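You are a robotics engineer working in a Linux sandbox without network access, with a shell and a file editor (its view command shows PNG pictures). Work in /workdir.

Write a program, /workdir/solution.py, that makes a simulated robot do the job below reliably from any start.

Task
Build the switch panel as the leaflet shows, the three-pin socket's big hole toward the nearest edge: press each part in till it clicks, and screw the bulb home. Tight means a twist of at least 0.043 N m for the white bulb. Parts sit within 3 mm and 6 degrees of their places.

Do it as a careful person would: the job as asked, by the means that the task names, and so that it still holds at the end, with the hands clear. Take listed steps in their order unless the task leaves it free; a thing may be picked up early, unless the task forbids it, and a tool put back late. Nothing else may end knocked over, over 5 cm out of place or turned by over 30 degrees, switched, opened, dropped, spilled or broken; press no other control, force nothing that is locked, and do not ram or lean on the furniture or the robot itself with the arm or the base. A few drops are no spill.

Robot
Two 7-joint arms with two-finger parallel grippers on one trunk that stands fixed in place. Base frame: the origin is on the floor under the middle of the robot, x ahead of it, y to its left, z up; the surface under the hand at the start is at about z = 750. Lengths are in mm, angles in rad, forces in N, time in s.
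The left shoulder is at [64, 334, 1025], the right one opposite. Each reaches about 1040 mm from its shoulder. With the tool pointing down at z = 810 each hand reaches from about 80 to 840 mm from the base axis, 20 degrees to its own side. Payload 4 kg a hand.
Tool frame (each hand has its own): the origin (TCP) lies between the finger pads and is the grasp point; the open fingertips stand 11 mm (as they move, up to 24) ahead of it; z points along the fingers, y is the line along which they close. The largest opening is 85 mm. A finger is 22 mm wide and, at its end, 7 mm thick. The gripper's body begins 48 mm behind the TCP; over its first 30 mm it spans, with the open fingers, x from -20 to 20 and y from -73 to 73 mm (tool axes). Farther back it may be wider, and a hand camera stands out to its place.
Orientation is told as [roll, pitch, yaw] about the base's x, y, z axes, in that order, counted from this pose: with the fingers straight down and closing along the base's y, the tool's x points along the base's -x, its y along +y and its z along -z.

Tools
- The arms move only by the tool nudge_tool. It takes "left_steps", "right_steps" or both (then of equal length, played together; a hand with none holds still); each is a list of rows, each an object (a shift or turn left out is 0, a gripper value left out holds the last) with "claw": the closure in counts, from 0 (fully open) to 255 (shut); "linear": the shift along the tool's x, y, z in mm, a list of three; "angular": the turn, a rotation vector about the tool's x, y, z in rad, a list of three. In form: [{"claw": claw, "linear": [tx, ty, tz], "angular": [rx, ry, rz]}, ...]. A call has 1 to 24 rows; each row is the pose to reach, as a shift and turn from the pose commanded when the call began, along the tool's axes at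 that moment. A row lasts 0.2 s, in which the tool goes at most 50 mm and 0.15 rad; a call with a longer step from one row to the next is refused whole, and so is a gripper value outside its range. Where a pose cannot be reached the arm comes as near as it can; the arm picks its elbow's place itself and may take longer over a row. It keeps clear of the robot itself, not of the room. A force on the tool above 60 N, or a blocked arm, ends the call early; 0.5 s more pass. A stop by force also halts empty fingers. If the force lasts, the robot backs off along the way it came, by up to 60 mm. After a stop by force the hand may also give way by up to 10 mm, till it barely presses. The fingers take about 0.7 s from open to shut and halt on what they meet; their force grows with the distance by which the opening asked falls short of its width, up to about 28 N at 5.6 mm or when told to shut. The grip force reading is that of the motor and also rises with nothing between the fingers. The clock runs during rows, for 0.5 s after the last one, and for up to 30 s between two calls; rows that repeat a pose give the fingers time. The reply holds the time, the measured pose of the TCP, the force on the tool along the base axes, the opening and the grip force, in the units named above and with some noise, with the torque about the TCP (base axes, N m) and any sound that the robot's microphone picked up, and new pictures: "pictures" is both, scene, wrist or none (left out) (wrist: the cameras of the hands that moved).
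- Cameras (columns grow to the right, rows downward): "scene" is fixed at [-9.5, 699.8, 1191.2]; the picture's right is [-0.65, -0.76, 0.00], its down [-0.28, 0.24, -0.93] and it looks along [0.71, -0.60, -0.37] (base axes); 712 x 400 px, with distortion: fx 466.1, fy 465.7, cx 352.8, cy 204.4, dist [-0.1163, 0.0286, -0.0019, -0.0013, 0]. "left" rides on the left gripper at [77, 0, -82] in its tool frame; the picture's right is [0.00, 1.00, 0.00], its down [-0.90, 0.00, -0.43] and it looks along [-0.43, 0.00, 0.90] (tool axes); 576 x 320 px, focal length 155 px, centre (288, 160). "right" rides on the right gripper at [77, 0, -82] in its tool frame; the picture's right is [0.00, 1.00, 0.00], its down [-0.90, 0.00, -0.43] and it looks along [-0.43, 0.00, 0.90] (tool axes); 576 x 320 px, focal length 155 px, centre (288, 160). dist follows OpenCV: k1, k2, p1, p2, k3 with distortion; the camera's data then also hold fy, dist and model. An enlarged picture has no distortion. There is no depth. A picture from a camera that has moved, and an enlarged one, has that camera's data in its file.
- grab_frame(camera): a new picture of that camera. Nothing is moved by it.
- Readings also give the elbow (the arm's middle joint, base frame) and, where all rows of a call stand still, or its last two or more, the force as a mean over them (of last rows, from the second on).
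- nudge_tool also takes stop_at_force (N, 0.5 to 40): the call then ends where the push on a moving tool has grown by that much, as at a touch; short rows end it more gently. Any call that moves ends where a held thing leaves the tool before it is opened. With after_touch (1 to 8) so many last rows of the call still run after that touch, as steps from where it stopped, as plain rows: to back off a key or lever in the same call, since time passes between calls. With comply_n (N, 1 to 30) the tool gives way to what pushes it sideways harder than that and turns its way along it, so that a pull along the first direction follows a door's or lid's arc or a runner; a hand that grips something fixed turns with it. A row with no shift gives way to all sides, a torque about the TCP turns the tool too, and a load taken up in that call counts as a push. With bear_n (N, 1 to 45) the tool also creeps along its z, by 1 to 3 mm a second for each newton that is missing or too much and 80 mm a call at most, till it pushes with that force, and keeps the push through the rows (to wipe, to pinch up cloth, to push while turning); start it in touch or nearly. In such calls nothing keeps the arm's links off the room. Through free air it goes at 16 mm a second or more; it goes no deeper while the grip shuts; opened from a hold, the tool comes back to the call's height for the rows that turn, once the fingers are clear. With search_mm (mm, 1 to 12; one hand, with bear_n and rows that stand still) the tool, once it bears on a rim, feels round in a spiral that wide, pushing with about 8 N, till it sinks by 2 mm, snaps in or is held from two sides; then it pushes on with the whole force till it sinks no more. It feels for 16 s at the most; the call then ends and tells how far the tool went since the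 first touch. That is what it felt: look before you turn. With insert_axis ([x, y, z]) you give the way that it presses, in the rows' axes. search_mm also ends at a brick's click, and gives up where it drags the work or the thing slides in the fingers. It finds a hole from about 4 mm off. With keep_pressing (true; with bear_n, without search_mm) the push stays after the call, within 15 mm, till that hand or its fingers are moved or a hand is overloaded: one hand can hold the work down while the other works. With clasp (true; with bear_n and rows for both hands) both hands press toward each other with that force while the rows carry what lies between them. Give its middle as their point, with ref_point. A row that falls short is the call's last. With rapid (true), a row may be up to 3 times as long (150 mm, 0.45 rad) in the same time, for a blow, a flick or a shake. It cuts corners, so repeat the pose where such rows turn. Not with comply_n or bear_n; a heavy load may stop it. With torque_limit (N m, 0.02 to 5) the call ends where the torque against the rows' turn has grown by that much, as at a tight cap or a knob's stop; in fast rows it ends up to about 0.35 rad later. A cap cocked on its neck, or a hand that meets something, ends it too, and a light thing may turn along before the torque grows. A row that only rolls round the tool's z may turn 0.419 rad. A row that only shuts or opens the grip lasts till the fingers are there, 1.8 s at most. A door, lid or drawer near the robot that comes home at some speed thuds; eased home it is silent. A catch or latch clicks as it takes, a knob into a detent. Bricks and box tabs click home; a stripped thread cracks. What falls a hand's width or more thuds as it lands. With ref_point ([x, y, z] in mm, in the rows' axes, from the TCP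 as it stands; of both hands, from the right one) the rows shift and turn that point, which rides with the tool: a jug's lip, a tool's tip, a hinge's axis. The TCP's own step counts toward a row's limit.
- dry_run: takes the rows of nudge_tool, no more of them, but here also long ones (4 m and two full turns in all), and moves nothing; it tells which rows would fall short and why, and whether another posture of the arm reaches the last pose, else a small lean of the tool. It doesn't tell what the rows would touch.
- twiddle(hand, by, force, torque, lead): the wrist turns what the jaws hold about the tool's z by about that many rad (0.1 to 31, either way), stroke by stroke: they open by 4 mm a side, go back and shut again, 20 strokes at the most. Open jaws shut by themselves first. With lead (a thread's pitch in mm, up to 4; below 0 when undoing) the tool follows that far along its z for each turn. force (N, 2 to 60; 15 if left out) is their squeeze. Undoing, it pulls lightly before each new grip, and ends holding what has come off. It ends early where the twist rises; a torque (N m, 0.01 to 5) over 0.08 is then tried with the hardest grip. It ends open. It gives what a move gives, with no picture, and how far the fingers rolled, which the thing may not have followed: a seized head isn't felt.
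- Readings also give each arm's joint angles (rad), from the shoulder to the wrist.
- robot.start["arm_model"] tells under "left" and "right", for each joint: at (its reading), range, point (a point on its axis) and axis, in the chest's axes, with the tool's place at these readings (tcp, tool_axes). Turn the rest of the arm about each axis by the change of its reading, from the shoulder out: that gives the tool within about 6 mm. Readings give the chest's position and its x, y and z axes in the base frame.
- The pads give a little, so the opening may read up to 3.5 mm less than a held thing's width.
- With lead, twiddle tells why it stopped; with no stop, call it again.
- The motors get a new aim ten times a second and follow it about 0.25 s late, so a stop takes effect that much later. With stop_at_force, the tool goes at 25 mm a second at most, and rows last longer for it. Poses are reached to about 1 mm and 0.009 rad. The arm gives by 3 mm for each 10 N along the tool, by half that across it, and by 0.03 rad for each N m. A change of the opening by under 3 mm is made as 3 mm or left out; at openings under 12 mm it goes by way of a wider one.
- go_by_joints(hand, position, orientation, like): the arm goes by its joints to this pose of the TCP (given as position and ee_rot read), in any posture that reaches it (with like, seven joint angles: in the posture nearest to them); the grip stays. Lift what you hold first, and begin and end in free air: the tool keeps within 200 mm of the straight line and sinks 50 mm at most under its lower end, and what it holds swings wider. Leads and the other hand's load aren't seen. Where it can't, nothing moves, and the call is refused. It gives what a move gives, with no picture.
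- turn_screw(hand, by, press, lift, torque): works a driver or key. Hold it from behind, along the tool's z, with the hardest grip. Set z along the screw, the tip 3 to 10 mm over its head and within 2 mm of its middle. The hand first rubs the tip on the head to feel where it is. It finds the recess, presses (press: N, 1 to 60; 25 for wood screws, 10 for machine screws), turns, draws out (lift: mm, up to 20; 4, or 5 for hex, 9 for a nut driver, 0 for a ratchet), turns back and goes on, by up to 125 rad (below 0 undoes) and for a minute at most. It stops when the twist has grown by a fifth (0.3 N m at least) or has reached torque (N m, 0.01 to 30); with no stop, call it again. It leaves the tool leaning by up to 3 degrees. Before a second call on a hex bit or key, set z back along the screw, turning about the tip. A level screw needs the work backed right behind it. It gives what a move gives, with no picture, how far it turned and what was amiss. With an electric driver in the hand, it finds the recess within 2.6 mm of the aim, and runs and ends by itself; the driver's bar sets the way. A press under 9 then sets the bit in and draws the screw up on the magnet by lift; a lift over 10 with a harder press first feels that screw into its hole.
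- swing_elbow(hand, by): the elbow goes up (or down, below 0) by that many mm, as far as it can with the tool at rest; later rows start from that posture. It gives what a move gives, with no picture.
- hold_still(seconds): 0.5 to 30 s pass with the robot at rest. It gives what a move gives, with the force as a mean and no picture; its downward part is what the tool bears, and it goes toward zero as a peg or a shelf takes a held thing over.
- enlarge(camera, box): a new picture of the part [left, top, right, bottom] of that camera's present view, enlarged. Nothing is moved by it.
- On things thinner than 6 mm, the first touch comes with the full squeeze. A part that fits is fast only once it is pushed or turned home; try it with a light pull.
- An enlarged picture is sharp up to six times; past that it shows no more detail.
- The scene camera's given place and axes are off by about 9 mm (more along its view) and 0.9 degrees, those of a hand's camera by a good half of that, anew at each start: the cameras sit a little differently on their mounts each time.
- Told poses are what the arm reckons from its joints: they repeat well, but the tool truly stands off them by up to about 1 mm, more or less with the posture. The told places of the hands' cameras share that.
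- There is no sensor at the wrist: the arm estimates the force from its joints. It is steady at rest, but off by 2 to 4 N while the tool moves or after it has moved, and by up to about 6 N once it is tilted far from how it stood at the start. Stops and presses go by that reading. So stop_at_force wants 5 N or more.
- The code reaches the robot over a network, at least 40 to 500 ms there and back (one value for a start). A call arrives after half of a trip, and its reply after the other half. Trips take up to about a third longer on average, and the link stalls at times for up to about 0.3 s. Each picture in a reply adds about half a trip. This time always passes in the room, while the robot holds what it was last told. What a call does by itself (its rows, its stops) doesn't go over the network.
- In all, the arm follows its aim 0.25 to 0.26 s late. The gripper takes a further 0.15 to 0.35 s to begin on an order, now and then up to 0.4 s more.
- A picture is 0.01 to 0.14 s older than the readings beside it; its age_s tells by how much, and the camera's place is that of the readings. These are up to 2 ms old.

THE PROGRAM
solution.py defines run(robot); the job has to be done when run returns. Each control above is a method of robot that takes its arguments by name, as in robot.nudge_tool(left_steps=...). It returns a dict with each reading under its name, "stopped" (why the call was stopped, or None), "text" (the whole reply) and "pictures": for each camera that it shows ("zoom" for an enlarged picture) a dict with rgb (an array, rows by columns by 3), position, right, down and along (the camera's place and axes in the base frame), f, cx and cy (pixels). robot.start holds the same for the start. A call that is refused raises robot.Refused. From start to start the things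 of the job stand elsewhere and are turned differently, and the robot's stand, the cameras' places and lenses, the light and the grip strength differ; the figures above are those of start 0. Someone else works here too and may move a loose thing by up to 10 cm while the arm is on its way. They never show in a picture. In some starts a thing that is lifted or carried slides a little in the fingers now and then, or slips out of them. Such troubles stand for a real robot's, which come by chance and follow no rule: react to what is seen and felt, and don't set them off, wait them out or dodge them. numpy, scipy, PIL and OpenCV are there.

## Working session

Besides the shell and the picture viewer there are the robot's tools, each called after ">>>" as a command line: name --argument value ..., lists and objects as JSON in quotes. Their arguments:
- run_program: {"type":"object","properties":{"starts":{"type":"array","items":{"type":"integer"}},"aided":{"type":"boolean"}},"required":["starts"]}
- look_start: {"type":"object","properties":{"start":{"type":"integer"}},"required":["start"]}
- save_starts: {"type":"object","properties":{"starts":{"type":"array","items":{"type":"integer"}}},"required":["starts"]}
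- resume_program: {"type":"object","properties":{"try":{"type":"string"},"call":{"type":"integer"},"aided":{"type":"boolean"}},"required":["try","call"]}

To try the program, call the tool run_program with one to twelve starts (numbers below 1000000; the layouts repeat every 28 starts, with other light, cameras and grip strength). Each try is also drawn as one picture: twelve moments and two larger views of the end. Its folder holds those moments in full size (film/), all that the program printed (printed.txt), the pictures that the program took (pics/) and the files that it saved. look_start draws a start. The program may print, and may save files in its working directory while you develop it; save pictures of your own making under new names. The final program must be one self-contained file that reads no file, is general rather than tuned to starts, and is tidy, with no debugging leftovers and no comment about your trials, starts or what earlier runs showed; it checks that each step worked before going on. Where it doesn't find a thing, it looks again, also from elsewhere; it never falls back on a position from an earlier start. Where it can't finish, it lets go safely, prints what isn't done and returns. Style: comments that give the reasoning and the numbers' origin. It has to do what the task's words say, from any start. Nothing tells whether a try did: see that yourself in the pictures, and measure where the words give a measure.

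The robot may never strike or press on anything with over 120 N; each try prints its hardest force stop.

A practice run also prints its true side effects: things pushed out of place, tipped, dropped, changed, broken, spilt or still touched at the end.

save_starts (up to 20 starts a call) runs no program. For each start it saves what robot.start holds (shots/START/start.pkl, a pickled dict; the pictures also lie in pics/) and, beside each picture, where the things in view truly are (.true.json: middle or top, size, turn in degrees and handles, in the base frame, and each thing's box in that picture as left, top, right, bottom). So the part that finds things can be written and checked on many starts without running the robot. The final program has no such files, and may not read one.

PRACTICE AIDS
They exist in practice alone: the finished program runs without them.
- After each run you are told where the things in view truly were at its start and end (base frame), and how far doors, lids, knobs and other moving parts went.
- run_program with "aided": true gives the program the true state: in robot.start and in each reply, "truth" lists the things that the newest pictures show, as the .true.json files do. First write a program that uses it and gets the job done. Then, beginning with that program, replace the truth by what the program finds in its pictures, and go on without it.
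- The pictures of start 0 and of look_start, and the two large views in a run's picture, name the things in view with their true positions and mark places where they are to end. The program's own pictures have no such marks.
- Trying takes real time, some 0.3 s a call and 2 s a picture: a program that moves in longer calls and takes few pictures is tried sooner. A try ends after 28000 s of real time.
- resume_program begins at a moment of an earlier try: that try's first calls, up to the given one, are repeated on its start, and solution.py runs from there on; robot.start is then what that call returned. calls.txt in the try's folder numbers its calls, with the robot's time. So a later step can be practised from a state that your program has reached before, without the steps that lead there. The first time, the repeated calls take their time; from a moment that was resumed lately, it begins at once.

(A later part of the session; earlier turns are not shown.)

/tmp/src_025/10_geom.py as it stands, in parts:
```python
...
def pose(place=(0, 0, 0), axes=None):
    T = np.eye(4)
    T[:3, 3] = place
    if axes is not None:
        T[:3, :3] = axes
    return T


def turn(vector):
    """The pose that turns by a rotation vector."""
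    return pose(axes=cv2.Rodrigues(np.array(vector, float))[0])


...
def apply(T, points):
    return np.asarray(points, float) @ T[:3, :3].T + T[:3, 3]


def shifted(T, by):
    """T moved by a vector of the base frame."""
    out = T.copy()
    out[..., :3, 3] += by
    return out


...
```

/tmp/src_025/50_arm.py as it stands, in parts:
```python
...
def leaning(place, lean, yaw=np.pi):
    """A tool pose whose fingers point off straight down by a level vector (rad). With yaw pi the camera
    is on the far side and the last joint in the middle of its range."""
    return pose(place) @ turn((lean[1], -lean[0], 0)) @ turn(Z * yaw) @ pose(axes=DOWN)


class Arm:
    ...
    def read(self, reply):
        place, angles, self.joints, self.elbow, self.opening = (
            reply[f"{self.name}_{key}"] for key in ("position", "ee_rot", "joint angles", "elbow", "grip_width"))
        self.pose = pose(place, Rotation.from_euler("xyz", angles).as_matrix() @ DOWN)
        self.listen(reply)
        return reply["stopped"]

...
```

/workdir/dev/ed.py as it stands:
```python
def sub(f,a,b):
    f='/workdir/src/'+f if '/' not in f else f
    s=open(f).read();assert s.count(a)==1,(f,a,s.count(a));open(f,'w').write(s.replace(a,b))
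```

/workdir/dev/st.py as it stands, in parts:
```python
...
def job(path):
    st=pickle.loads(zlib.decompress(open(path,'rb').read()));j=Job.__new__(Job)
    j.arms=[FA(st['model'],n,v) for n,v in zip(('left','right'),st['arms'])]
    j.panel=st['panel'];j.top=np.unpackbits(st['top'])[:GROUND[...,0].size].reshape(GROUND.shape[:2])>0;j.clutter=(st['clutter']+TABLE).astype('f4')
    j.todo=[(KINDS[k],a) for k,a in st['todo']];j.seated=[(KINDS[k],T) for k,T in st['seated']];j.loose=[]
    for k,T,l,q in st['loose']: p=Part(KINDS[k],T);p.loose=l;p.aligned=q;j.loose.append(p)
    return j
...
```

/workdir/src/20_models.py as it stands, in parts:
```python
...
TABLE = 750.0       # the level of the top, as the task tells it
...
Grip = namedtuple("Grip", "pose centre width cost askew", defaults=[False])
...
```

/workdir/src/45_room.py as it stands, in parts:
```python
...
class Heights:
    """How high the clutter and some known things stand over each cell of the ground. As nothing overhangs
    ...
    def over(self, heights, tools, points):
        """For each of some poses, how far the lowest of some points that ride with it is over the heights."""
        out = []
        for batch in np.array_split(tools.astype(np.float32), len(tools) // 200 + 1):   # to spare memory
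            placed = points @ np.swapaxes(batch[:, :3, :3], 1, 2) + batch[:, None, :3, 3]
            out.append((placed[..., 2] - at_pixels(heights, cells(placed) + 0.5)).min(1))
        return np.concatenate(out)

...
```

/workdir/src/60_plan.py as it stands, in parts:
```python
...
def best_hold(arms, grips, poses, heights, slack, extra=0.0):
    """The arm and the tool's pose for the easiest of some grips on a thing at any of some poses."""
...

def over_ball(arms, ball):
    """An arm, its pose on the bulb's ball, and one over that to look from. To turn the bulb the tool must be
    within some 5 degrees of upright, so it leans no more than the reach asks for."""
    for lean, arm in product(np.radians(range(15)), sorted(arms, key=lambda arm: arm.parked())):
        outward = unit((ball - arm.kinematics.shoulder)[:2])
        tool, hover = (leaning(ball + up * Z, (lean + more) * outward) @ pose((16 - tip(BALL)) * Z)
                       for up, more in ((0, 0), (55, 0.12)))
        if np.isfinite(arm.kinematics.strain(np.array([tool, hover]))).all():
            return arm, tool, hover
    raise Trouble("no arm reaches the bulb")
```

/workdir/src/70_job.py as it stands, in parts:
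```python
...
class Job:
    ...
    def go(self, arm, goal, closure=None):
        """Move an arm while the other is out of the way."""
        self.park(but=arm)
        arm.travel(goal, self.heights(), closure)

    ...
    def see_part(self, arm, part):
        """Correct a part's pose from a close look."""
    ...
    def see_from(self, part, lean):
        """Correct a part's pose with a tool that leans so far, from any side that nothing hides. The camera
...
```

```bash
cd /workdir && cat src/70_job.py
```

```text
# ----------------------------------------------------------------------------------------------
# The job
# ----------------------------------------------------------------------------------------------

class Job:
    def __init__(self, robot):
        self.robot = robot
        self.arms = [Arm(robot, "left"), Arm(robot, "right")]
        self.todo = list(chain(*STEPS))
        self.panel, self.top, self.clutter = None, None, TABLE + 60
        self.seated, self.loose = [], []   # (kind, pose in the panel's frame) pairs, and Parts

    def fixed(self):
        if self.panel is None:
            return []
        return [(PANEL, self.panel)] + [(kind.solids, self.panel @ T) for kind, T in self.seated]

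    def things(self, without=None):
        return self.fixed() + [(part.kind.solids, part.pose) for part in self.loose if part is not without]

    def heights(self, without=None):
        return Heights(self.things(without), self.clutter)

    def clicks(self):
        return sum(arm.clicks for arm in self.arms)

    def park(self, but=None):
        for arm in self.arms:
            if arm is not but:
                arm.park(self.heights)

    def go(self, arm, goal, closure=None):
        """Move an arm while the other is out of the way."""
        self.park(but=arm)
        arm.travel(goal, self.heights(), closure)

    # ---- Looking -----------------------------------------------------------------------------

    def survey(self):
        """Find the panel, the loose parts and the clutter."""
        wide, close = [], []
        self.park()
        for arm in self.arms:
            for station, (x, y, _, middles) in zip(arm.stations, STATIONS):
                self.go(arm, station, 0)
                wide.append((arm, arm.look((x, y * arm.side, TABLE), 1000)))
                close += [(arm, arm.look((middle, min(y, 370) * arm.side, TABLE), 330)) for middle in middles]
        panel = self.locate_panel([view for _, view in wide + close])
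        close += self.circle(panel[:3, 3])
        if self.panel is None:
            panel, mounts = calibrate([[view for owner, view in wide + close if owner is arm] for arm in self.arms], panel)
            for arm, mount in zip(self.arms, mounts):
                arm.mount = mount
        self.panel, views = panel, [view for _, view in wide + close]
        wood, self.top = find_table(views)
        leaflets = find_leaflets(wood, self.top, self.panel)
        allowed = self.top & (leaflets == 0) & (np.abs(GROUND[..., 1]) < 640)
        found = find_parts(views[len(wide):], [kind for kind, _ in self.todo], self.fixed(), allowed, self.loose)
        self.loose = [Part(kind, T) for _, kind, T in found]
        self.clutter = find_clutter(views, self.things(), self.top, leaflets)

    def locate_panel(self, views):
        """The panel's pose: about where it was, if it still fits there."""
        def refit(T):
            others = [(kind.solids, T @ seat) for kind, seat in self.seated]
            return fit(best_views(views, T[:3, 3]), PANEL, T, others, (5, 5, 0.01, 1e-4, 1e-4, 0.03), reach=5)

        if self.panel is None:
            return find_panel(views)
        T, quality = refit(self.panel)
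        return T if quality > 0.5 else refit(find_panel(views, self.seated))[0]

    def circle(self, middle):
        """Close views of the panel with each hand turned far to either side. They tell a camera's shift on
        its mount from the panel's place, and show what has fallen on the panel."""
        views = []
        for arm, yaw in product(self.arms[::-1], (np.pi - 1.2, np.pi + 1.2)):
            tool = leaning((0, 0, 0), 0.3 * unit((middle - arm.kinematics.shoulder)[:2]), yaw)
            self.go(arm, shifted(tool, middle - apply(tool @ arm.lens, 230 * Z)))
            views.append((arm, arm.look(middle, 320)))
        return views

    def see_part(self, arm, part):
        """Correct a part's pose from a close look."""
        view = arm.look(apply(part.pose, part.kind.middle), 110)
        off, spin = 4 * part.doubt, 0.01 if part.aligned or part.kind is HOLDER else 0.12 * part.doubt
        flat = lies_as(part.kind.rests, part.pose) and apply(part.pose, part.kind.points)[:, 2].min() < TABLE + 3
        sigma = (off, off, 0.7, 0.02, 0.02, spin) if flat else (off, off, 3, 0.08, 0.08, spin)
        # An edge may be taken for the one beside it, so a poor fit is tried again from a little to each side.
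        T, quality = part.pose, 0.0
        for shift in (0 * X, 3 * X, -3 * X, 3 * Y, -3 * Y):
            other, better = fit([view], part.kind.solids, shifted(part.pose, shift), self.things(part), sigma, reach=off)
            if better > quality + 0.04:
                T, quality = other, better
            if quality > 0.8:
                break
        if quality < 0.4:
            raise Trouble(f"the {part.kind.name} isn't where it was seen")
        part.pose = T

    def see_from(self, part, lean):
        """Correct a part's pose with a tool that leans so far, from any side that nothing hides. The camera
        looks 0.44 rad lower than the tool points. Gives the arm that looked."""
        middle, heights = apply(part.pose, part.kind.solids[1].centre), self.heights(part)
        tool = leaning((0, 0, 0), (lean, 0), 0)
        tool = shifted(tool, -apply(tool @ self.arms[0].lens, 215 * Z))
        poses = [pose(middle) @ turn(Z * k * np.pi / 12) for k in range(24)]
        sight = np.linspace(0.15, 1, 40)[:, None] * apply(tool @ self.arms[0].lens, 0 * Z)
        hidden = heights.over(heights.wide, np.array(poses), sight) < 0
        arm, tool, _ = best_hold(self.arms, [Grip(tool, None, 85, 0)], poses, self.heights(), 0, 5 * hidden[:, None])
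        self.go(arm, tool, 0)
        self.see_part(arm, part)
        return arm

    def align(self, part):
        """Measure the turn of a bulb or a holder, which doesn't show from where the hand takes them. The bulb's
        ball then hides its cap, so it is seen from above. The holder's square body stands under its round
        flange, so it is seen from 60 degrees off the vertical, where 5 of its 12 mm are in sight."""
        if part.kind is BULB:
            self.see_from(part, -0.2)
        elif part.kind is HOLDER and part.pose[2, 2] > 0.95:
            view = self.see_from(part, 0.6).look(part.pose[:3, 3], 65)
            fits = [fit([view], HOLDER.solids[1:2], part.pose @ turn(Z * k * np.pi / 12), [(HOLDER.solids[:1], part.pose)],
                        (0.4, 0.4, 0.4, 0.005, 0.005, 0.2), reach=2) for k in range(6)]
            part.pose = pose(part.pose[:3, 3], max(fits, key=lambda f: f[1])[0][:3, :3])
        else:
            return
        part.aligned = True

    def see_held(self, arm, kind, held):
        """The pose of a part in the tool's frame, and how well it fits. Mostly it sits as it was taken. But it
        may have slid along the pads or turned between them: such a pose counts if it fits clearly better."""
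        view, axes = arm.look(apply(arm.pose @ held, kind.middle), 95), arm.pose[:3, :3]
        T, quality = fit([view], kind.solids, arm.pose @ held, self.fixed(), (1, 1, 1, 0.015, 0.015, 0.015), axes, 2)
        for x, z, a in [(0, 0, 0), (0, 5, 0), (5, 0, 0), (-5, 0, 0), (0, -5, 0), (0, 0, 0.25), (0, 0, -0.25)]:
            other, better = fit([view], kind.solids, arm.pose @ twist((x, 0, z, 0, a, 0)) @ held, self.fixed(),
                                (2.5, 1, 2.5, 0.02, 0.1, 0.02), axes, 4)
            if better > quality + 0.12:
                T, quality = other, better
            if quality > 0.6:
                break
        return (inverse(arm.pose) @ T, quality) if quality > 0.25 else (held, 0.0)

    def see_panel(self, arm, seat, others):
        """A seat's pose as this camera sees it from here. What error the camera has is then the same for
        the seat and for the part in the hand. The panel is light and creeps as it is worked on."""
        view = arm.look((self.panel @ seat)[:3, 3], 190)
        T, quality = fit([view], PANEL, self.panel, self.fixed()[1:] + others,
                         (3, 3, 1.5, 0.006, 0.006, 0.015), reach=4, count=500)
        if quality < 0.4:
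            raise Trouble("the panel isn't where it was seen")
        self.panel = flat_panel(T)
        return T @ seat

    def see_seated(self, arm, part, seat):
        """How high over its seat a part stands."""
        kind = part.kind
        goal = self.see_panel(arm, seat, [(kind.solids, part.pose)])
        view = arm.look(apply(goal, kind.middle), 100)
        T, quality = fit([view], kind.solids, shifted(goal, (part.pose - goal)[2, 3] * Z), self.fixed(),
                         (0.5, 0.5, 4, 0.05, 0.05, 0.01), reach=5)
        if quality < 0.4:
            raise Trouble(f"the {kind.name} isn't in its place")
        return (T - goal)[2, 3]

    # ---- Handling ----------------------------------------------------------------------------

    def check_held(self, move):
        """The pads give by up to 3.5 mm; an askew grip's width is only roughly known."""
        less, more = (12, 8) if move.grip.askew else (4.5, 3)
        if not -less < move.arm.opening - move.grip.width < more:
            raise Trouble(f"the {move.part.kind.name} isn't in the fingers")

    def take(self, move, slack):
        """Take a part up. Gives its pose in the tool's frame."""
        arm, part, grip = move.arm, move.part, move.grip
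        self.go(arm, shifted(part.pose @ grip.pose, HOVER * Z), claw(grip.width + slack))
        self.see_part(arm, part)
        tool = part.pose @ grip.pose
        arm.tried += [tool, move.goal @ grip.pose]
        arm.line(shifted(tool, 28 * unit(Z - tool[2, 1] * tool[:3, 1])), 20)   # the last of the way is along the pads
        if arm.line(tool, 5, stop_at_force=9) and arm.pose[2, 3] > tool[2, 3] + 2.5:
            raise Trouble(f"the fingers met something over the {part.kind.name}")
        arm.grip(SHUT)
        self.check_held(move)
        held = inverse(arm.pose) @ part.pose
        held[1, 3] -= apply(held, grip.centre)[1]   # the fingers bring it to their middle
        arm.load, arm.source = apply(held, part.kind.points), arm.pose
        self.loose.remove(part)
        if arm.rise(30, stop_at_force=20):
            raise Trouble(f"the {part.kind.name} doesn't come up")
        self.check_held(move)
        return held

    def drag(self, part, arm, tool, shift):
        """Draw a part along the table. The fingertips are sent 2 mm into its top, so the arm's give presses
        them on with about 6 N, and they don't drop if they slide off."""
        arm.tried.append(tool)
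        self.go(arm, shifted(tool, 25 * Z), SHUT)
        if arm.line(shifted(tool, 8 * Z), 5, stop_at_force=9):
            raise Trouble(f"the fingers met something over the {part.kind.name}")
        arm.line(shifted(tool, -2 * Z), 3, stop_at_force=8)
        arm.line(shifted(arm.pose, shift), 4, stop_at_force=20)
        part.move_to(shifted(part.pose, (arm.pose - tool)[:3, 3] * (1, 1, 0)), 3.0)
        arm.rise(HOVER)

    def set_down(self, move, held, slack):
        arm, part = move.arm, move.part
        self.go(arm, shifted(move.goal @ inverse(held), 35 * Z))
        arm.source = move.goal @ inverse(held)
        self.check_held(move)
        if not move.grip.askew:
            held, _ = self.see_held(arm, part.kind, held)
        if gap(inverse(held), move.grip.pose)[1] > 0.3:
            raise Trouble(f"the {part.kind.name} has turned in the fingers")
        tool = move.goal @ inverse(held)
        if arm.line(shifted(tool, 9 * Z), 14, stop_at_force=9):
            raise Trouble(f"there is no room for the {part.kind.name}")
        arm.line(shifted(tool, -2 * Z), 3, stop_at_force=6)
        part.move_to(shifted(move.goal, (arm.pose - tool)[:3, 3] * (1, 1, 0)), 3.0 if move.grip.askew else 1.3)
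        self.loose.append(part)
        arm.let_go(slack)

    def sink(self, move, tool):
        """Lower a held part into its seat, toward the tool's pose there, as far as the hand has room.
        Tells whether it went in."""
        arm, kind, clicks = move.arm, move.part.kind, self.clicks()

        def height():
            return (arm.pose - tool)[2, 3]

        if arm.line(shifted(tool, (kind.depth + 5) * Z), 12, stop_at_force=12):
            return False
        arm.settle(shifted(tool, (kind.depth + 3) * Z))
        # A part that stands on the rim is pushed no harder than the arm's give makes of these 8 mm.
        aim = max(kind.depth - 8, move.short - 1)
        arm.line(shifted(tool, aim * Z), 3, stop_at_force=14)
        if height() > aim + 1.5 and kind is not BULB:   # the bulb's ball would roll between the pads
            arm.bear(10, search_mm=5)
        self.check_held(move)
        if height() > kind.depth - 2.5:
            return False
        if move.short or not kind.presses:
            arm.line(shifted(arm.pose, min(move.short - 2 - height(), 0) * Z), 3, stop_at_force=7)
            return True
        arm.push(20)   # with more, the part slides in the fingers
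        return self.clicks() > clicks or height() < 0.4 * kind.depth

    def insert(self, move, held, seat):
        """Bring a part over its seat and into it, and let go."""
        arm, kind = move.arm, move.part.kind
        self.go(arm, shifted(move.goal @ inverse(held), (kind.depth + 35) * Z))
        # The holder's turn can't be seen in the hand, so it is tried a little to either side as well.
        for spin in (0, 0.12, -0.12) if kind is HOLDER else (0, 0, 0):
            self.check_held(move)
            held, quality = self.see_held(arm, kind, held)
            if not quality or gap(inverse(held), move.grip.pose)[1] > 0.3:
                raise Trouble(f"the {kind.name} doesn't sit in the fingers as it should")
            if kind is THREE_PIN and self.see_held(arm, kind, held @ turn(Z * np.pi))[1] > quality + 0.05:
                raise Trouble("the three-pin socket's big hole would be on the wrong side")
            goal = self.see_panel(arm, seat, [(kind.solids, arm.pose @ held)])
            tool = goal @ turn(Z * spin) @ inverse(held)
            if self.sink(move, tool):
                break
            arm.rise(kind.depth + 35 - (arm.pose - tool)[2, 3])
        else:
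            raise Trouble(f"the {kind.name} doesn't go into its place")
        # It counts as loose, and as high as it may stand, till it is known to be fast.
        move.part.pose = shifted(move.goal, max((arm.pose - tool)[2, 3], 0) * Z)
        self.loose.append(move.part)
        arm.let_go(10)

    def press(self, part, seat, clicks):
        """Push a part home with the fingertips, harder and harder till it clicks. Gives the arm that did it."""
        kind = part.kind
        arm, tool, grip = best_hold(self.arms, kind.presses, seats(kind, self.panel @ seat), self.heights(part), 0)
        self.go(arm, shifted(tool, 45 * Z), claw(grip.width))
        on_seat = inverse(self.panel @ seat) @ tool
        tool = self.see_panel(arm, seat, [(kind.solids, part.pose)]) @ on_seat
        if not arm.line(shifted(tool, (kind.depth + 2) * Z), 15, stop_at_force=12):
            arm.line(tool, 4, stop_at_force=6)
        for force in (20, 30, 40):
            if self.clicks() == clicks:
                arm.push(force)
        arm.rise(50)
        return arm

    def fasten(self, part, seat, clicks):
        """Press a part till there has been a click. With none, it must be seen home after two presses."""
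        for _ in range(2):
            if self.clicks() == clicks:
                arm = self.press(part, seat, clicks)
        if self.clicks() == clicks and self.see_seated(arm, part, seat) > 1.0:
            raise Trouble(f"the {part.kind.name} doesn't click home")

    def screw(self, bulb, seat):
        """Turn the bulb in by its ball till it is tight and is seen to have gone down the whole thread."""
        arm, tool, hover = over_ball(self.arms, apply(self.panel @ seat, BULB_MIDDLE * Z))
        on_seat, tight = inverse(self.panel @ seat) @ tool, False
        for _ in range(5):
            self.go(arm, hover, claw(BALL + 20))
            height = self.see_seated(arm, bulb, seat)
            bulb.pose = shifted(self.panel @ seat, height * Z)
            if tight and height < 1.5 - THREAD:
                return
            goal = shifted(self.see_panel(arm, seat, [(BULB.solids, bulb.pose)]) @ on_seat, height * Z)
            arm.line(goal, 6, stop_at_force=9)
            arm.settle(goal)
            # It is run down with a light twist. The last is over twice the 0.043 N m that are asked for,
            # as a tool that is a little off the bulb's axis spends some of it on rubbing.
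            for torque in (0.065, 0.1, 0.1, 0.1):
                reply = self.robot.twiddle(hand=arm.name, by=20, force=15, torque=torque, lead=PITCH)
                tight = "rose" in (arm.read(reply) or "") and torque > 0.08 and reply["fingers rolled"] < 0.1
                if tight:
                    break
            bulb.pose = shifted(bulb.pose, (arm.pose - goal)[2, 3] * Z)
            arm.grip(claw(BALL + 20))
            arm.line(hover, 15)
        raise Trouble("the bulb doesn't screw home")

    # ---- The steps ---------------------------------------------------------------------------

    def candidates(self):
        """The loose parts of the kind that is to go in next."""
        kind = self.todo[0][0]
        parts = [part for part in self.loose if part.kind is kind]
        if not parts:
            raise Trouble(f"no {kind.name} is to be seen")
        # One that has been left on the panel may be in the others' way.
        return [part for part in parts if part.pose[2, 3] > self.panel[2, 3] - 5][:1] or parts

    def next_move(self, parts):
        """The next move for one of some parts, if there is one, and how much wider the fingers open."""
        kind = parts[0].kind
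        places = [place for place in self.todo if place[0] is kind]
        for ways, slack in product((kind.steady, kind.rests), (16, 8)):
            move = plan(self.arms, parts, places, self.panel, self.heights, self.top, ways, slack)
            if np.isfinite(move.cost):
                return move, slack
        return None, 10

    def fetch(self):
        """Take up the next part, by way of the table if need be, with a grip that suits its place."""
        for _ in range(6):
            parts = self.candidates()
            part = parts[0]
            if not part.aligned:
                self.align(part)
            move, slack = self.next_move(parts)
            way = not move and plan_drag(self.arms, part, self.panel, self.heights(part), self.top)
            if way:
                self.drag(part, *way)
                continue
            move = move or plan_rough(self.arms, part, self.heights(part), self.top)
            held = self.take(move, slack)
            if move.place:
                return move, held
            self.set_down(move, held, slack)
        raise Trouble(f"the {part.kind.name} can't be turned the right way")

    def fit_next(self):
        """Bring the next part to its place and make it fast."""
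        place, part = self.todo[0], self.candidates()[0]
        seat = pose(place[1])
        # A bulb that stands upright in its holder already may be on the thread, so it is not pulled out again.
        if not (part.kind is BULB and gap(part.pose, self.panel @ seat)[0] < THREAD + 3 and part.pose[2, 2] > 0.98):
            move, held = self.fetch()
            place, part, seat, clicks = move.place, move.part, inverse(self.panel) @ move.goal, self.clicks()
            self.insert(move, held, seat)
        if part.kind is BULB:
            self.screw(part, seat)
        else:
            self.fasten(part, seat, clicks)
        self.loose.remove(part)
        self.seated.append((part.kind, seat))
        self.todo.remove(place)
        for arm in self.arms:
            arm.tried = []

    def clear_hands(self):
        """Put back what a hand holds, down to a touch, and take both hands away."""
        for arm in self.arms:
            if arm.load is not None and arm.opening > 6:
                with suppress(Trouble):
                    self.go(arm, shifted(arm.source, 25 * Z))
                arm.line(shifted(arm.pose, (arm.source[2, 3] - 2 - arm.pose[2, 3]) * Z), 3, stop_at_force=7)
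            if not arm.parked() and arm.pose[2, 3] < STATION_LEVEL - 100:
                arm.let_go(10)


def run(robot):
    job, setbacks, surveyed = Job(robot), 0, False
    while job.todo and setbacks < 8:
        try:
            if not surveyed:
                job.survey()
                surveyed = True
            job.fit_next()
            setbacks = 0
        except (Trouble, robot.Refused) as trouble:
            print("Looking again:", trouble)
            job.clear_hands()
            setbacks, surveyed = setbacks + 1, False
    for arm in sorted(job.arms, key=Arm.parked):
        with suppress(Trouble, robot.Refused):
            arm.park(job.heights)
    print("Not done: " + ", ".join(kind.name for kind, _ in job.todo) if job.todo else "The panel is built.")
```

```bash
cd /workdir && for f in dbg.py fh.py st.py mk.sh res.sh sm.sh lg.sh ed.py rg.py; do echo "#### $f"; cat dev/$f; done
```

```text
#### dbg.py


# ======== DEV ONLY ========
import pickle,time,traceback,os,base64,zlib,sys
np.set_printoptions(precision=1,suppress=True,linewidth=200)
PAD_OUT=2600
class D: hard=0;calls=0;n=0;t=0;job=None;on=True;reply=None;views=[];low=[]
class Rob:
    def __init__(s,r): s.r=r;s.start=r.start;s.Refused=r.Refused
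    def __getattr__(s,name):
        f=getattr(s.r,name)
        def g(**k):
            r=f(**k);D.calls+=1
            if name=='enlarge': D.truth=r.get('truth')
            if 'time' in r: D.t=r['time'];D.reply=r
            odd=[l for l in r['text'].split('\n') if not l.startswith(('stops so far','left_','right_','time','chest','picture','truth','left joints allow','right joints allow')) and l.strip()]
            if (name!='enlarge' and (odd or name not in('nudge_tool','swing_elbow'))) or 'heard' in r['text']: print('      #%d %s'%(D.calls,name),' / '.join(odd).replace('the force on the tool changed by as much as was asked; the commanded pose now lies on the row\'s line, as far along as the tool got','force')[:400])
            m=re.search(r'hardest at (\d+)',r['text'])
            if m and int(m[1])>max(D.hard,45): D.hard=int(m[1]);print('      #%d HARDEST'%D.calls,m[1])
            return r
        return g
def _ov(view,solids,T,others,T0):
    im=np.clip(view.rgb,0,255).astype('u1')[...,::-1].copy()
    s=outline_samples(view,solids,T,list(others),300)
    if s is not None:
        for u in view.project(s[0]): cv2.circle(im,(int(u[0]*16-8),int(u[1]*16-8)),9,(255,0,255),-1,cv2.LINE_AA,4)
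    return im
_fit=fit
def fit(views,solids,T,others=(),*a,**k):
    T1,q=_fit(views,solids,T,others,*a,**k)
    who=sys._getframe(1).f_code.co_name
    if who=='<listcomp>': who=sys._getframe(2).f_code.co_name
    if who not in('rate','find_panel'):
        D.n+=1;d=np.r_[T1[:3,3]-T[:3,3],Rotation.from_matrix(T1[:3,:3]@T[:3,:3].T).as_rotvec()*57.3]
        print('    fit%d %s q %.2f'%(D.n,who,q),T1[:3,3],d,_err(solids,T1))
        cv2.imwrite('f%03d.jpg'%D.n,_ov(views[0],solids,T1,others,T))
        D.recs.append(dict(n=D.n,who=who,views=[v.rec for v in views],solids=_nm(solids),T=T,others=[(_nm(s),U) for s,U in others],a=a,k=k,T1=T1,q=q,truth=D.truth))
        pickle.dump(D.recs,open('fits.pkl','wb'))
    return T1,q
def _nm(s):
    if s is PANEL: return 'panel'
    return next((k.name for k in KIT if k.solids is s),None)
D.recs=[];D.truth=None
def _err(solids,T):
    if not D.truth: return ''
    L=D.truth['things'] if isinstance(D.truth,dict) else D.truth
    P=np.concatenate([s.points for s in solids]);m=apply(T,(P.min(0)+P.max(0))/2)
    if solids is PANEL: L=[t for t in L if 'box' in t['name']]
    L=[t for t in L if 'centre' in t]
    if not L: return ''
    t=min(L,key=lambda t:np.linalg.norm(m-t['centre']))
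    if np.linalg.norm(m-t['centre'])>25: return ''
    return 'E %s %.0f'%(m-t['centre'],(np.degrees(np.arctan2(T[1,0],T[0,0]))-t.get('yaw',0)+45)%90-45)
_look=Arm.look
def look(s,p,span):
    v=_look(s,p,span);v.rec=(D.calls,s.name,s.gains,s.lens,s.mount,s.opening);return v
Arm.look=look
_bear=Arm.bear
def bear(s,force,**o):
    z=s.pose.copy();_bear(s,force,**o);print('    bear #%d'%D.calls,force,list(o),'z %.1f d'%s.pose[2,3],(s.pose-z)[:3,3],'%.1f deg'%(57.3*gap(s.pose,z)[1]),'F',np.array(D.reply[s.name+'_force']),'w',s.opening)
Arm.bear=bear
_lg=Arm.let_go
def let_go(s,slack):
    z=s.pose.copy();s.load=None;s.grip(claw(s.opening+slack));d=(s.pose-z)[:3,3]
    if np.abs(d).max()>1.5: print('    letgo jumped',d)
    s.rise(HOVER)
Arm.let_go=let_go
_line=Arm.line
def line(s,goal,step,**o):
    r=_line(s,goal,step,**o)
    if (o and (r or step<=5)) or step<=3: print('    line #%d %s'%(D.calls,o.get('stop_at_force','')),'z %.1f err'%s.pose[2,3],(s.pose-goal)[:3,3],'%.1f deg'%(57.3*gap(s.pose,goal)[1]),'F',np.array(D.reply[s.name+'_force']),'w',s.opening)
    return r
Arm.line=line
def _ln(T): return '%d%s'%(np.degrees(angle_between(T[:3,2],-Z)),'v' if T[2,0]<-.05 else '')
_take=Job.take
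def take(s,m,slack):
    print('  t=%.0f #%d'%(D.t,D.calls),m.part.kind.name,m.arm.name,m.part.pose[:3,3],_ln(m.part.pose@m.grip.pose),'>',_ln(m.goal@m.grip.pose),m.place[1] if m.place else m.goal[:3,3],'w',m.grip.width,'short %.1f cost %.1f'%(m.short,m.cost),'askew'*m.grip.askew,'slack',slack)
    return _take(s,m,slack)
Job.take=take
_drag=Job.drag
def drag(s,part,arm,tool,shift):
    print('  t=%.0f #%d DRAG'%(D.t,D.calls),part.kind.name,arm.name,part.pose[:3,3],_ln(tool),shift);_drag(s,part,arm,tool,shift)
Job.drag=drag
_press=Job.press
def press(s,part,seat,force):
    a=_press(s,part,seat,force);print('    pressed',a.name,_ln(a.pose));return a
Job.press=press
_fp=find_parts
def find_parts(views,wanted,known,allowed,earlier):
    F=_fp(views,wanted,known,allowed,earlier);miss=list(wanted)
    for sc,k,T in F: miss.remove(k)
    print('  SURVEY #%d'%D.calls,len(F),'missing',[k.name for k in miss],'low',[(k.name,T[:3,3].round().tolist(),round(float(sc),2)) for sc,k,T in F if sc<0.55 or T[2,3]>772])
    D.found=F;return F
_survey=Job.survey
def survey(s):
    old=list(s.loose);_survey(s);save_state(s)
    if old: print('  NEW',[(p.kind.name,p.pose[:3,3].round().tolist(),round(float(p.pose[2,2]),2)) for p in s.loose if not any(q.kind is p.kind and gap(p.pose,q.pose)[0]<6 for q in old)])
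Job.survey=survey
_fn=Job.fit_next
def fit_next(s):
    _fn(s);save_state(s)
Job.fit_next=fit_next
KINDS={k.name:k for k in KIT}
def save_state(j):
    st=dict(model=MODEL,panel=j.panel,top=np.packbits(j.top),clutter=(j.clutter-TABLE).round().astype('i2'),todo=[(k.name,a) for k,a in j.todo],seated=[(k.name,T) for k,T in j.seated],
      loose=[(p.kind.name,p.pose,p.doubt,p.aligned) for p in j.loose],arms=[(a.lens,a.f,a.size,a.mount,a.gains) for a in j.arms],calls=D.calls)
    open('state%03d.pkl'%D.calls,'wb').write(zlib.compress(pickle.dumps(st)))
_Job=Job
def make_job(robot):
    global MODEL
    if 'STATE' not in globals():
        MODEL=robot.start['arm_model'];return _Job(Rob(robot)),False
    st=pickle.loads(zlib.decompress(base64.b64decode(STATE)));MODEL=st['model'];r=Rob(robot);r.start=dict(robot.start)
    r.start['arm_model']=MODEL;r.start['pictures']={h:dict(position=[0,0,0],right=X,down=Y,along=Z,f=1,rgb=np.zeros((3,3,3))) for h in('left','right')};r.start['text']=''
    if 'left_position' not in r.start:
        q=robot.hold_still(seconds=0.5);q.pop('pictures',None);q['text']='';r.start.update(q);st['calls']+=1
    j=_Job(r);j.panel=st['panel'];j.top=np.unpackbits(st['top'])[:GROUND[...,0].size].reshape(GROUND.shape[:2])>0;j.clutter=(st['clutter']+TABLE).astype('f4')
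    j.todo=[(KINDS[k],a) for k,a in st['todo']];j.seated=[(KINDS[k],T) for k,T in st['seated']]
    for k,T,l,q in st['loose']: p=Part(KINDS[k],T);p.doubt=l;p.aligned=q;j.loose.append(p)
    for a,v in zip(j.arms,st['arms']): a.lens,a.f,a.size,a.mount,a.gains=v
    D.calls=st['calls'];return j,True
_run=run
def run(robot):
    global Job
    j,resumed=make_job(robot);t0=time.time();Job=lambda r:j
    if resumed:
        def skip():
            del j.survey
        j.survey=skip
    if 'hook' in globals(): hook(j)
    try: _run(robot)
    except Exception: print(traceback.format_exc()[-1500:])
    print('real %.0f'%(time.time()-t0));print('.'*int(globals().get('PAD_OUT',0)))
#### fh.py
exec(open('/workdir/dev/lib.py').read())
from PIL import Image
import os,collections
KINDS={k.name:k for k in KIT}
def SOL(n): return PANEL if n=='panel' else KINDS[n].solids
_pm={}
def picfile(run,call):
    if run not in _pm:
        cs=[int(l.split()[0]) for l in open(f'runs/{run}/calls.txt') if 'enlarge' in l]
        fs=sorted(glob.glob(f'runs/{run}/pics/*_zoom.png'),key=lambda f:int(os.path.basename(f).split('_')[0]));_pm[run]=dict(zip(cs,fs))
    return _pm[run][call]
def mkview(run,rec):
    call,arm,gains,lens,mount,opening=rec;f=picfile(run,call)
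    c=json.load(open(f[:-3]+'json'));c['rgb']=np.array(Image.open(f).convert('RGB'));return View(c,gains,lens,mount,opening)
def recs(pat):
    for d in sorted(glob.glob(f'runs/{pat}*')):
        if os.path.exists(d+'/fits.pkl'):
            for r in pickle.load(open(d+'/fits.pkl','rb')):
                r['run']=os.path.basename(d)
                if r['solids'] and all(n for n,_ in r['others']): yield r
def ov(view,solids,T,others,text=''):
    im=np.clip(view.rgb,0,255).astype('u1')[...,::-1].copy();s=outline_samples(view,solids,T,list(others),300)
    if s is not None:
        for u in view.project(s[0]): cv2.circle(im,(int(u[0]*16-8),int(u[1]*16-8)),9,(255,0,255),-1,cv2.LINE_AA,4)
    cv2.putText(im,text,(4,16),0,.5,(0,255,255),1);return im
def sheet(ims,cols,path,crop=None):
    if crop: ims=[np.r_[i[:20,:crop],i[20:,288-crop//2:288+crop//2]] for i in ims]
    while len(ims)%cols: ims.append(ims[0]*0)
    cv2.imwrite(path,np.vstack([np.hstack(ims[i:i+cols]) for i in range(0,len(ims),cols)]))
def oth(r): return [(SOL(n),T) for n,T in r['others']]
import zlib
def state(run,call): return pickle.loads(zlib.decompress(open(f'runs/{run}/state{call:03d}.pkl','rb').read()))
def surveys(run): return [int(m) for m in re.findall(r'SURVEY #(\d+)',open(f'runs/{run}/printed.txt').read())]
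def survey_views(run,call):
    st=state(run,call);picfile(run,min(int(l.split()[0]) for l in open(f'runs/{run}/calls.txt') if 'enlarge' in l))
    cs=[c for c in sorted(_pm[run]) if c<=call][-28:];V=[]
    for i,c in enumerate(cs):
        left=i<12 or i>=26
        lens,f,size,mount,gains=st['arms'][0 if left else 1]
        V.append(mkview(run,(c,None,gains,lens,mount,85)))
    fixed=[(PANEL,st['panel'])]+[(KINDS[k].solids,st['panel']@T) for k,T in st['seated']]
    top=np.unpackbits(st['top'])[:GROUND[...,0].size].reshape(GROUND.shape[:2])>0
    return st,V,[v for i,v in enumerate(V) if i%3 or i>=24],fixed,top
def crops(views,place,span,path,items=(),n=6):
    vs=sorted([v for v in views if v.shows(place[None])[0]],key=lambda v:v.pixel(place)/max(unit(v.eye-place)[2],.1)**2)[:n];ims=[]
    for v in vs:
        s=320/(span/v.pixel(place));u=v.project(place)
        M=np.array([[s,0,160-s*(u[0]-.5)],[0,s,160-s*(u[1]-.5)]]);im=cv2.warpAffine(np.clip(v.rgb,0,255).astype('u1')[...,::-1],M,(320,320),flags=cv2.INTER_CUBIC)
        for sol,T,o in items:
            q=outline_samples(v,sol,T,o,200)
            if q is not None:
                for p in (v.project(q[0])-u)*s+160: cv2.circle(im,(int(p[0]),int(p[1])),1,(255,0,255),-1)
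        ims.append(im)
    while len(ims)<n: ims.append(np.zeros((320,320,3),"u1"))
    if path: cv2.imwrite(path,np.hstack(ims))
    return ims
def redo(run,call,earlier=False):
    st,V,C,fixed,top=survey_views(run,call);wood,top=find_table(V);leaf=find_leaflets(wood,top,st['panel']);allowed=top&(leaf==0)&(np.abs(GROUND[...,1])<640)
    E=[]
    if earlier:
        prev=max(c for c in (int(f[-7:-4]) for f in glob.glob(f'runs/{run}/state???.pkl')) if c<call)
        E=[Part(KINDS[k],T) for k,T,_,_ in state(run,prev)['loose']]
    t=time.time();F=find_parts(C,[KINDS[k] for k,_ in st['todo']],fixed,allowed,E)
    return st,C,fixed,F,time.time()-t
#### st.py
exec(open('/workdir/dev/lib.py').read())
import zlib
KINDS={k.name:k for k in KIT}
class FA(Arm):
    def __init__(s,m,n,v):
        s.kinematics=Kinematics(m[n],np.array([0,0,1024.8]));s.name=n;s.side=np.sign(s.kinematics.shoulder[1]);s.lens,s.f,s.size,s.mount,s.gains=v;s.p=False;s.tried=[]
    def parked(s): return s.p
def job(path):
    st=pickle.loads(zlib.decompress(open(path,'rb').read()));j=Job.__new__(Job)
    j.arms=[FA(st['model'],n,v) for n,v in zip(('left','right'),st['arms'])]
    j.panel=st['panel'];j.top=np.unpackbits(st['top'])[:GROUND[...,0].size].reshape(GROUND.shape[:2])>0;j.clutter=(st['clutter']+TABLE).astype('f4')
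    j.todo=[(KINDS[k],a) for k,a in st['todo']];j.seated=[(KINDS[k],T) for k,T in st['seated']];j.loose=[]
    for k,T,l,q in st['loose']: p=Part(KINDS[k],T);p.loose=l;p.aligned=q;j.loose.append(p)
    return j
from PIL import Image
def pic(run,n,arm,opening=85):
    fs=sorted(glob.glob(f'runs/{run}/pics/*_zoom.png'));f=fs[n] if isinstance(n,int) else f'runs/{run}/pics/{n}_zoom.png'
    c=json.load(open(f[:-3]+'json'));c['rgb']=np.array(Image.open(f).convert('RGB'));return View(c,arm.gains,arm.lens,arm.mount,opening)
#### mk.sh
cd /workdir; cat src/*.py "$@" > solution.py; python3 -c "import ast;ast.parse(open('solution.py').read())"
#### res.sh
# usage: res.sh statefile files...
s=$1; shift
python3 -c "import base64;print('STATE=',repr(base64.b64encode(open('$s','rb').read()).decode()))" > /tmp/state.py
sh dev/mk.sh /tmp/state.py dev/dbg.py "$@"
#### sm.sh
for d in runs/$1_*; do echo "== $d: presses $(grep -c 'pressed' $d/printed.txt)/$(grep -cE 'bear #[0-9]* 30' $d/printed.txt)/$(grep -cE 'bear #[0-9]* 40' $d/printed.txt) search $(grep -c 'since the first touch' $d/printed.txt) askew $(grep -c ' askew ' $d/printed.txt) thud $(grep -c 'thud' $d/printed.txt) $(grep -E 'Not done|built|Error' $d/printed.txt | cut -c1-50)"; grep -E "Looking again|DRAG|HARDEST|NEW \[\(|missing \['|passed its limit|go_by" $d/printed.txt | sed 's/ low .*//; s/stopped in row.*force on the tool//; s/(the readings.*//; s/Looking again/LA/' | cut -c1-130 | uniq -c | sed 's/^ *1 //' | head -${2:-8}; done
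#### lg.sh
# lg.sh run : cleaned log
sed -e 's/stops so far: [0-9]*, the hardest at [0-9]* N//' -e 's/nudge_tool  *\/ /nudge_tool /' -e 's/; the commanded pose is now the measured one//' -e 's/stopped in row \([0-9]*\) ([a-z]* hand)/row\1/' runs/$1/printed.txt | grep -vE "nudge_tool *$|swing_elbow *$" | cut -c1-${2:-170}
#### ed.py
def sub(f,a,b):
    f='/workdir/src/'+f if '/' not in f else f
    s=open(f).read();assert s.count(a)==1,(f,a,s.count(a));open(f,'w').write(s.replace(a,b))
#### rg.py
exec(open('dev/fh.py').read())
Q=collections.defaultdict(list);last=None
for r in recs(sys.argv[1]):
    if r['who'] not in('see_part','see_held','see_panel','see_seated'): continue
    if r['who']=='see_panel' and r['n']%6: continue
    if r['views'][0][0]==last: continue
    last=r['views'][0][0]
    T,q=fit([mkview(r['run'],r['views'][0])],SOL(r['solids']),r['T'],oth(r),*r['a'],**r['k'])
    Q[r['who'],r['solids']].append((r['q'],q,gap(T,r['T1'])[0]))
for k,v in sorted(Q.items()):
    v=np.array(v);print(k,len(v),'old',np.percentile(v[:,0],[0,10,50]),'new',np.percentile(v[:,1],[0,10,50]),'moved',np.percentile(v[:,2],[50,100]))
```

```bash
cd /workdir && cp -r src /tmp/src_027 && cat dev/lib.py && python3 - <<'E'
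exec(open('dev/ed.py').read())
sub('70_job.py','''    def see_from(self, part, lean):
        """Correct a part's pose with a tool that leans so far, from any side that nothing hides. The camera
        looks 0.44 rad lower than the tool points. Gives the arm that looked."""
        middle, heights = apply(part.pose, part.kind.solids[1].centre), self.heights(part)
        tool = leaning((0, 0, 0), (lean, 0), 0)
        tool = shifted(tool, -apply(tool @ self.arms[0].lens, 215 * Z))
        poses = [pose(middle) @ turn(Z * k * np.pi / 12) for k in range(24)]
        sight = np.linspace(0.15, 1, 40)[:, None] * apply(tool @ self.arms[0].lens, 0 * Z)
        hidden = heights.over(heights.wide, np.array(poses), sight) < 0
        arm, tool, _ = best_hold(self.arms, [Grip(tool, None, 85, 0)], poses, self.heights(), 0, 5 * hidden[:, None])
        self.go(arm, tool, 0)
        self.see_part(arm, part)
        return arm
''','''    def see_from(self, part, leans):
        """Correct a part's pose with a tool that leans by one of some angles, the best first, from any side that
        nothing hides. The camera looks 0.44 rad lower than the tool points. Gives the arm that looked."""
        arm, tool, _ = standpoint(self.arms, apply(part.pose, part.kind.solids[1].centre), leans, self.heights(part))
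        self.go(arm, tool, 0)
        self.see_part(arm, part)
        return arm
''')
sub('70_job.py','self.see_from(part, -0.2)','self.see_from(part, (-0.2, -0.45, -0.7, 0.1))')
sub('70_job.py','self.see_from(part, 0.6)','self.see_from(part, (0.6, 0.5, 0.4))')
sub('60_plan.py','''def over_ball(''','''def standpoint(arms, point, leans, heights):
    """The best_hold for looking at a point from 215 mm, where the hand is well clear of the part that lies there."""
    lens, poses = arms[0].lens, np.array([pose(point) @ turn(Z * k * np.pi / 12) for k in range(24)])
    tools = [shifted(tool, -apply(tool @ lens, 215 * Z)) for tool in (leaning((0, 0, 0), (lean, 0), 0) for lean in leans)]
    hidden = [heights.over(heights.wide, poses, np.linspace(0.15, 1, 40)[:, None] * (tool @ lens)[:3, 3]) < 0 for tool in tools]
    return best_hold(arms, [Grip(tool, None, 85, rank) for rank, tool in enumerate(tools)], poses, heights, 0, 5 * np.transpose(hidden))


def over_ball(''')
E
cat > /tmp/t.py <<'E'
exec(open('dev/st.py').read())
j=job(sorted(glob.glob('runs/027_start27/state*.pkl'))[-1])
H=Heights([],np.float32(TABLE))
for leans,z in (((-0.2,-0.45,-0.7,0.1),765),((0.6,0.5,0.4),756)):
  for x in range(250,951,100):
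    row=[]
    for y in range(0,701,100):
        for a in j.arms: a.tried=[]
        try: row.append('%d'%standpoint(j.arms,np.array([x,y,z],float),leans,H)[2].cost)
        except Trouble: row.append('-')
    print(x,' '.join(row))
print([(p.kind.name,p.pose[:3,3]) for p in j.loose])
E
export OMP_NUM_THREADS=1 OPENBLAS_NUM_THREADS=1; python3 /tmp/t.py
```

```text
import sys,pickle,time,glob,json
sys.path.insert(0,'/workdir/dev')
for f in sorted(glob.glob('/workdir/src/*.py')): exec(compile(open(f).read(),f,'exec'))
from mont import mont
np.set_printoptions(precision=2,suppress=True,linewidth=170)
NAMES={'white switch':SWITCH,'porcelain fuse':FUSE,'red indicator':LAMP,'two-pin socket':TWO_PIN,'three-pin socket':THREE_PIN,'fan regulator':REGULATOR,'batten holder':HOLDER,'blue knob':KNOB}
def rpy2T(p,r): return pose(p,Rotation.from_euler('xyz',r).as_matrix()@DOWN)
def truth_of(n):
    out={}
    for c in('left','right','scene'):
        for t in json.load(open(f'/workdir/shots/{n%28}/pics/000_{c}.true.json'))['things']: out[tuple(t['centre'])]=t
    return list(out.values())
def overlay(view,items,scale=1):
    im=cv2.resize(np.clip(view.rgb,0,255).astype('u1')[...,::-1],None,fx=scale,fy=scale,interpolation=cv2.INTER_CUBIC)
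    for i,(solids,T) in enumerate(items):
        s=outline_samples(view,solids,T,items[:i]+items[i+1:],300)
        if s is None: continue
        for u in view.project(s[0])*scale: cv2.circle(im,(int(u[0]*16-8),int(u[1]*16-8)),8,(255,0,255),-1,cv2.LINE_AA,4)
    return im
def load(path):
    L,st=pickle.load(open(path,'rb'));V={'left':[],'right':[]}
    for l in L:
        if l[0]=='grip': continue
        h=l[1];lens=inverse(rpy2T(st[h+'_position'],st[h+'_ee_rot']))@camera_pose(st['pictures'][h])
        v=View(l[3],V[h][-1].gains if V[h] else None,lens,np.eye(4),l[2][1]);v.name=l[0];V[h].append(v)
    return V,st
250 0 0 0 1 1 0 0 0
350 0 0 0 0 0 0 0 0
450 0 0 0 0 0 0 0 0
550 0 0 0 0 0 0 0 0
650 0 0 0 0 0 0 0 0
750 1 0 0 0 0 0 0 1
850 1 1 1 1 1 1 1 2
950 2 2 2 2 2 2 2 2
250 0 0 0 0 0 0 0 0
350 0 0 0 0 0 0 0 0
450 0 0 0 0 0 0 0 0
550 0 0 0 0 0 0 0 0
650 0 0 0 0 0 0 0 0
750 0 0 0 0 0 0 0 0
850 0 0 0 0 0 0 0 0
950 0 0 0 0 0 0 0 -
[('bulb', array([ 875.92, -401.94,  762.33]))]
```

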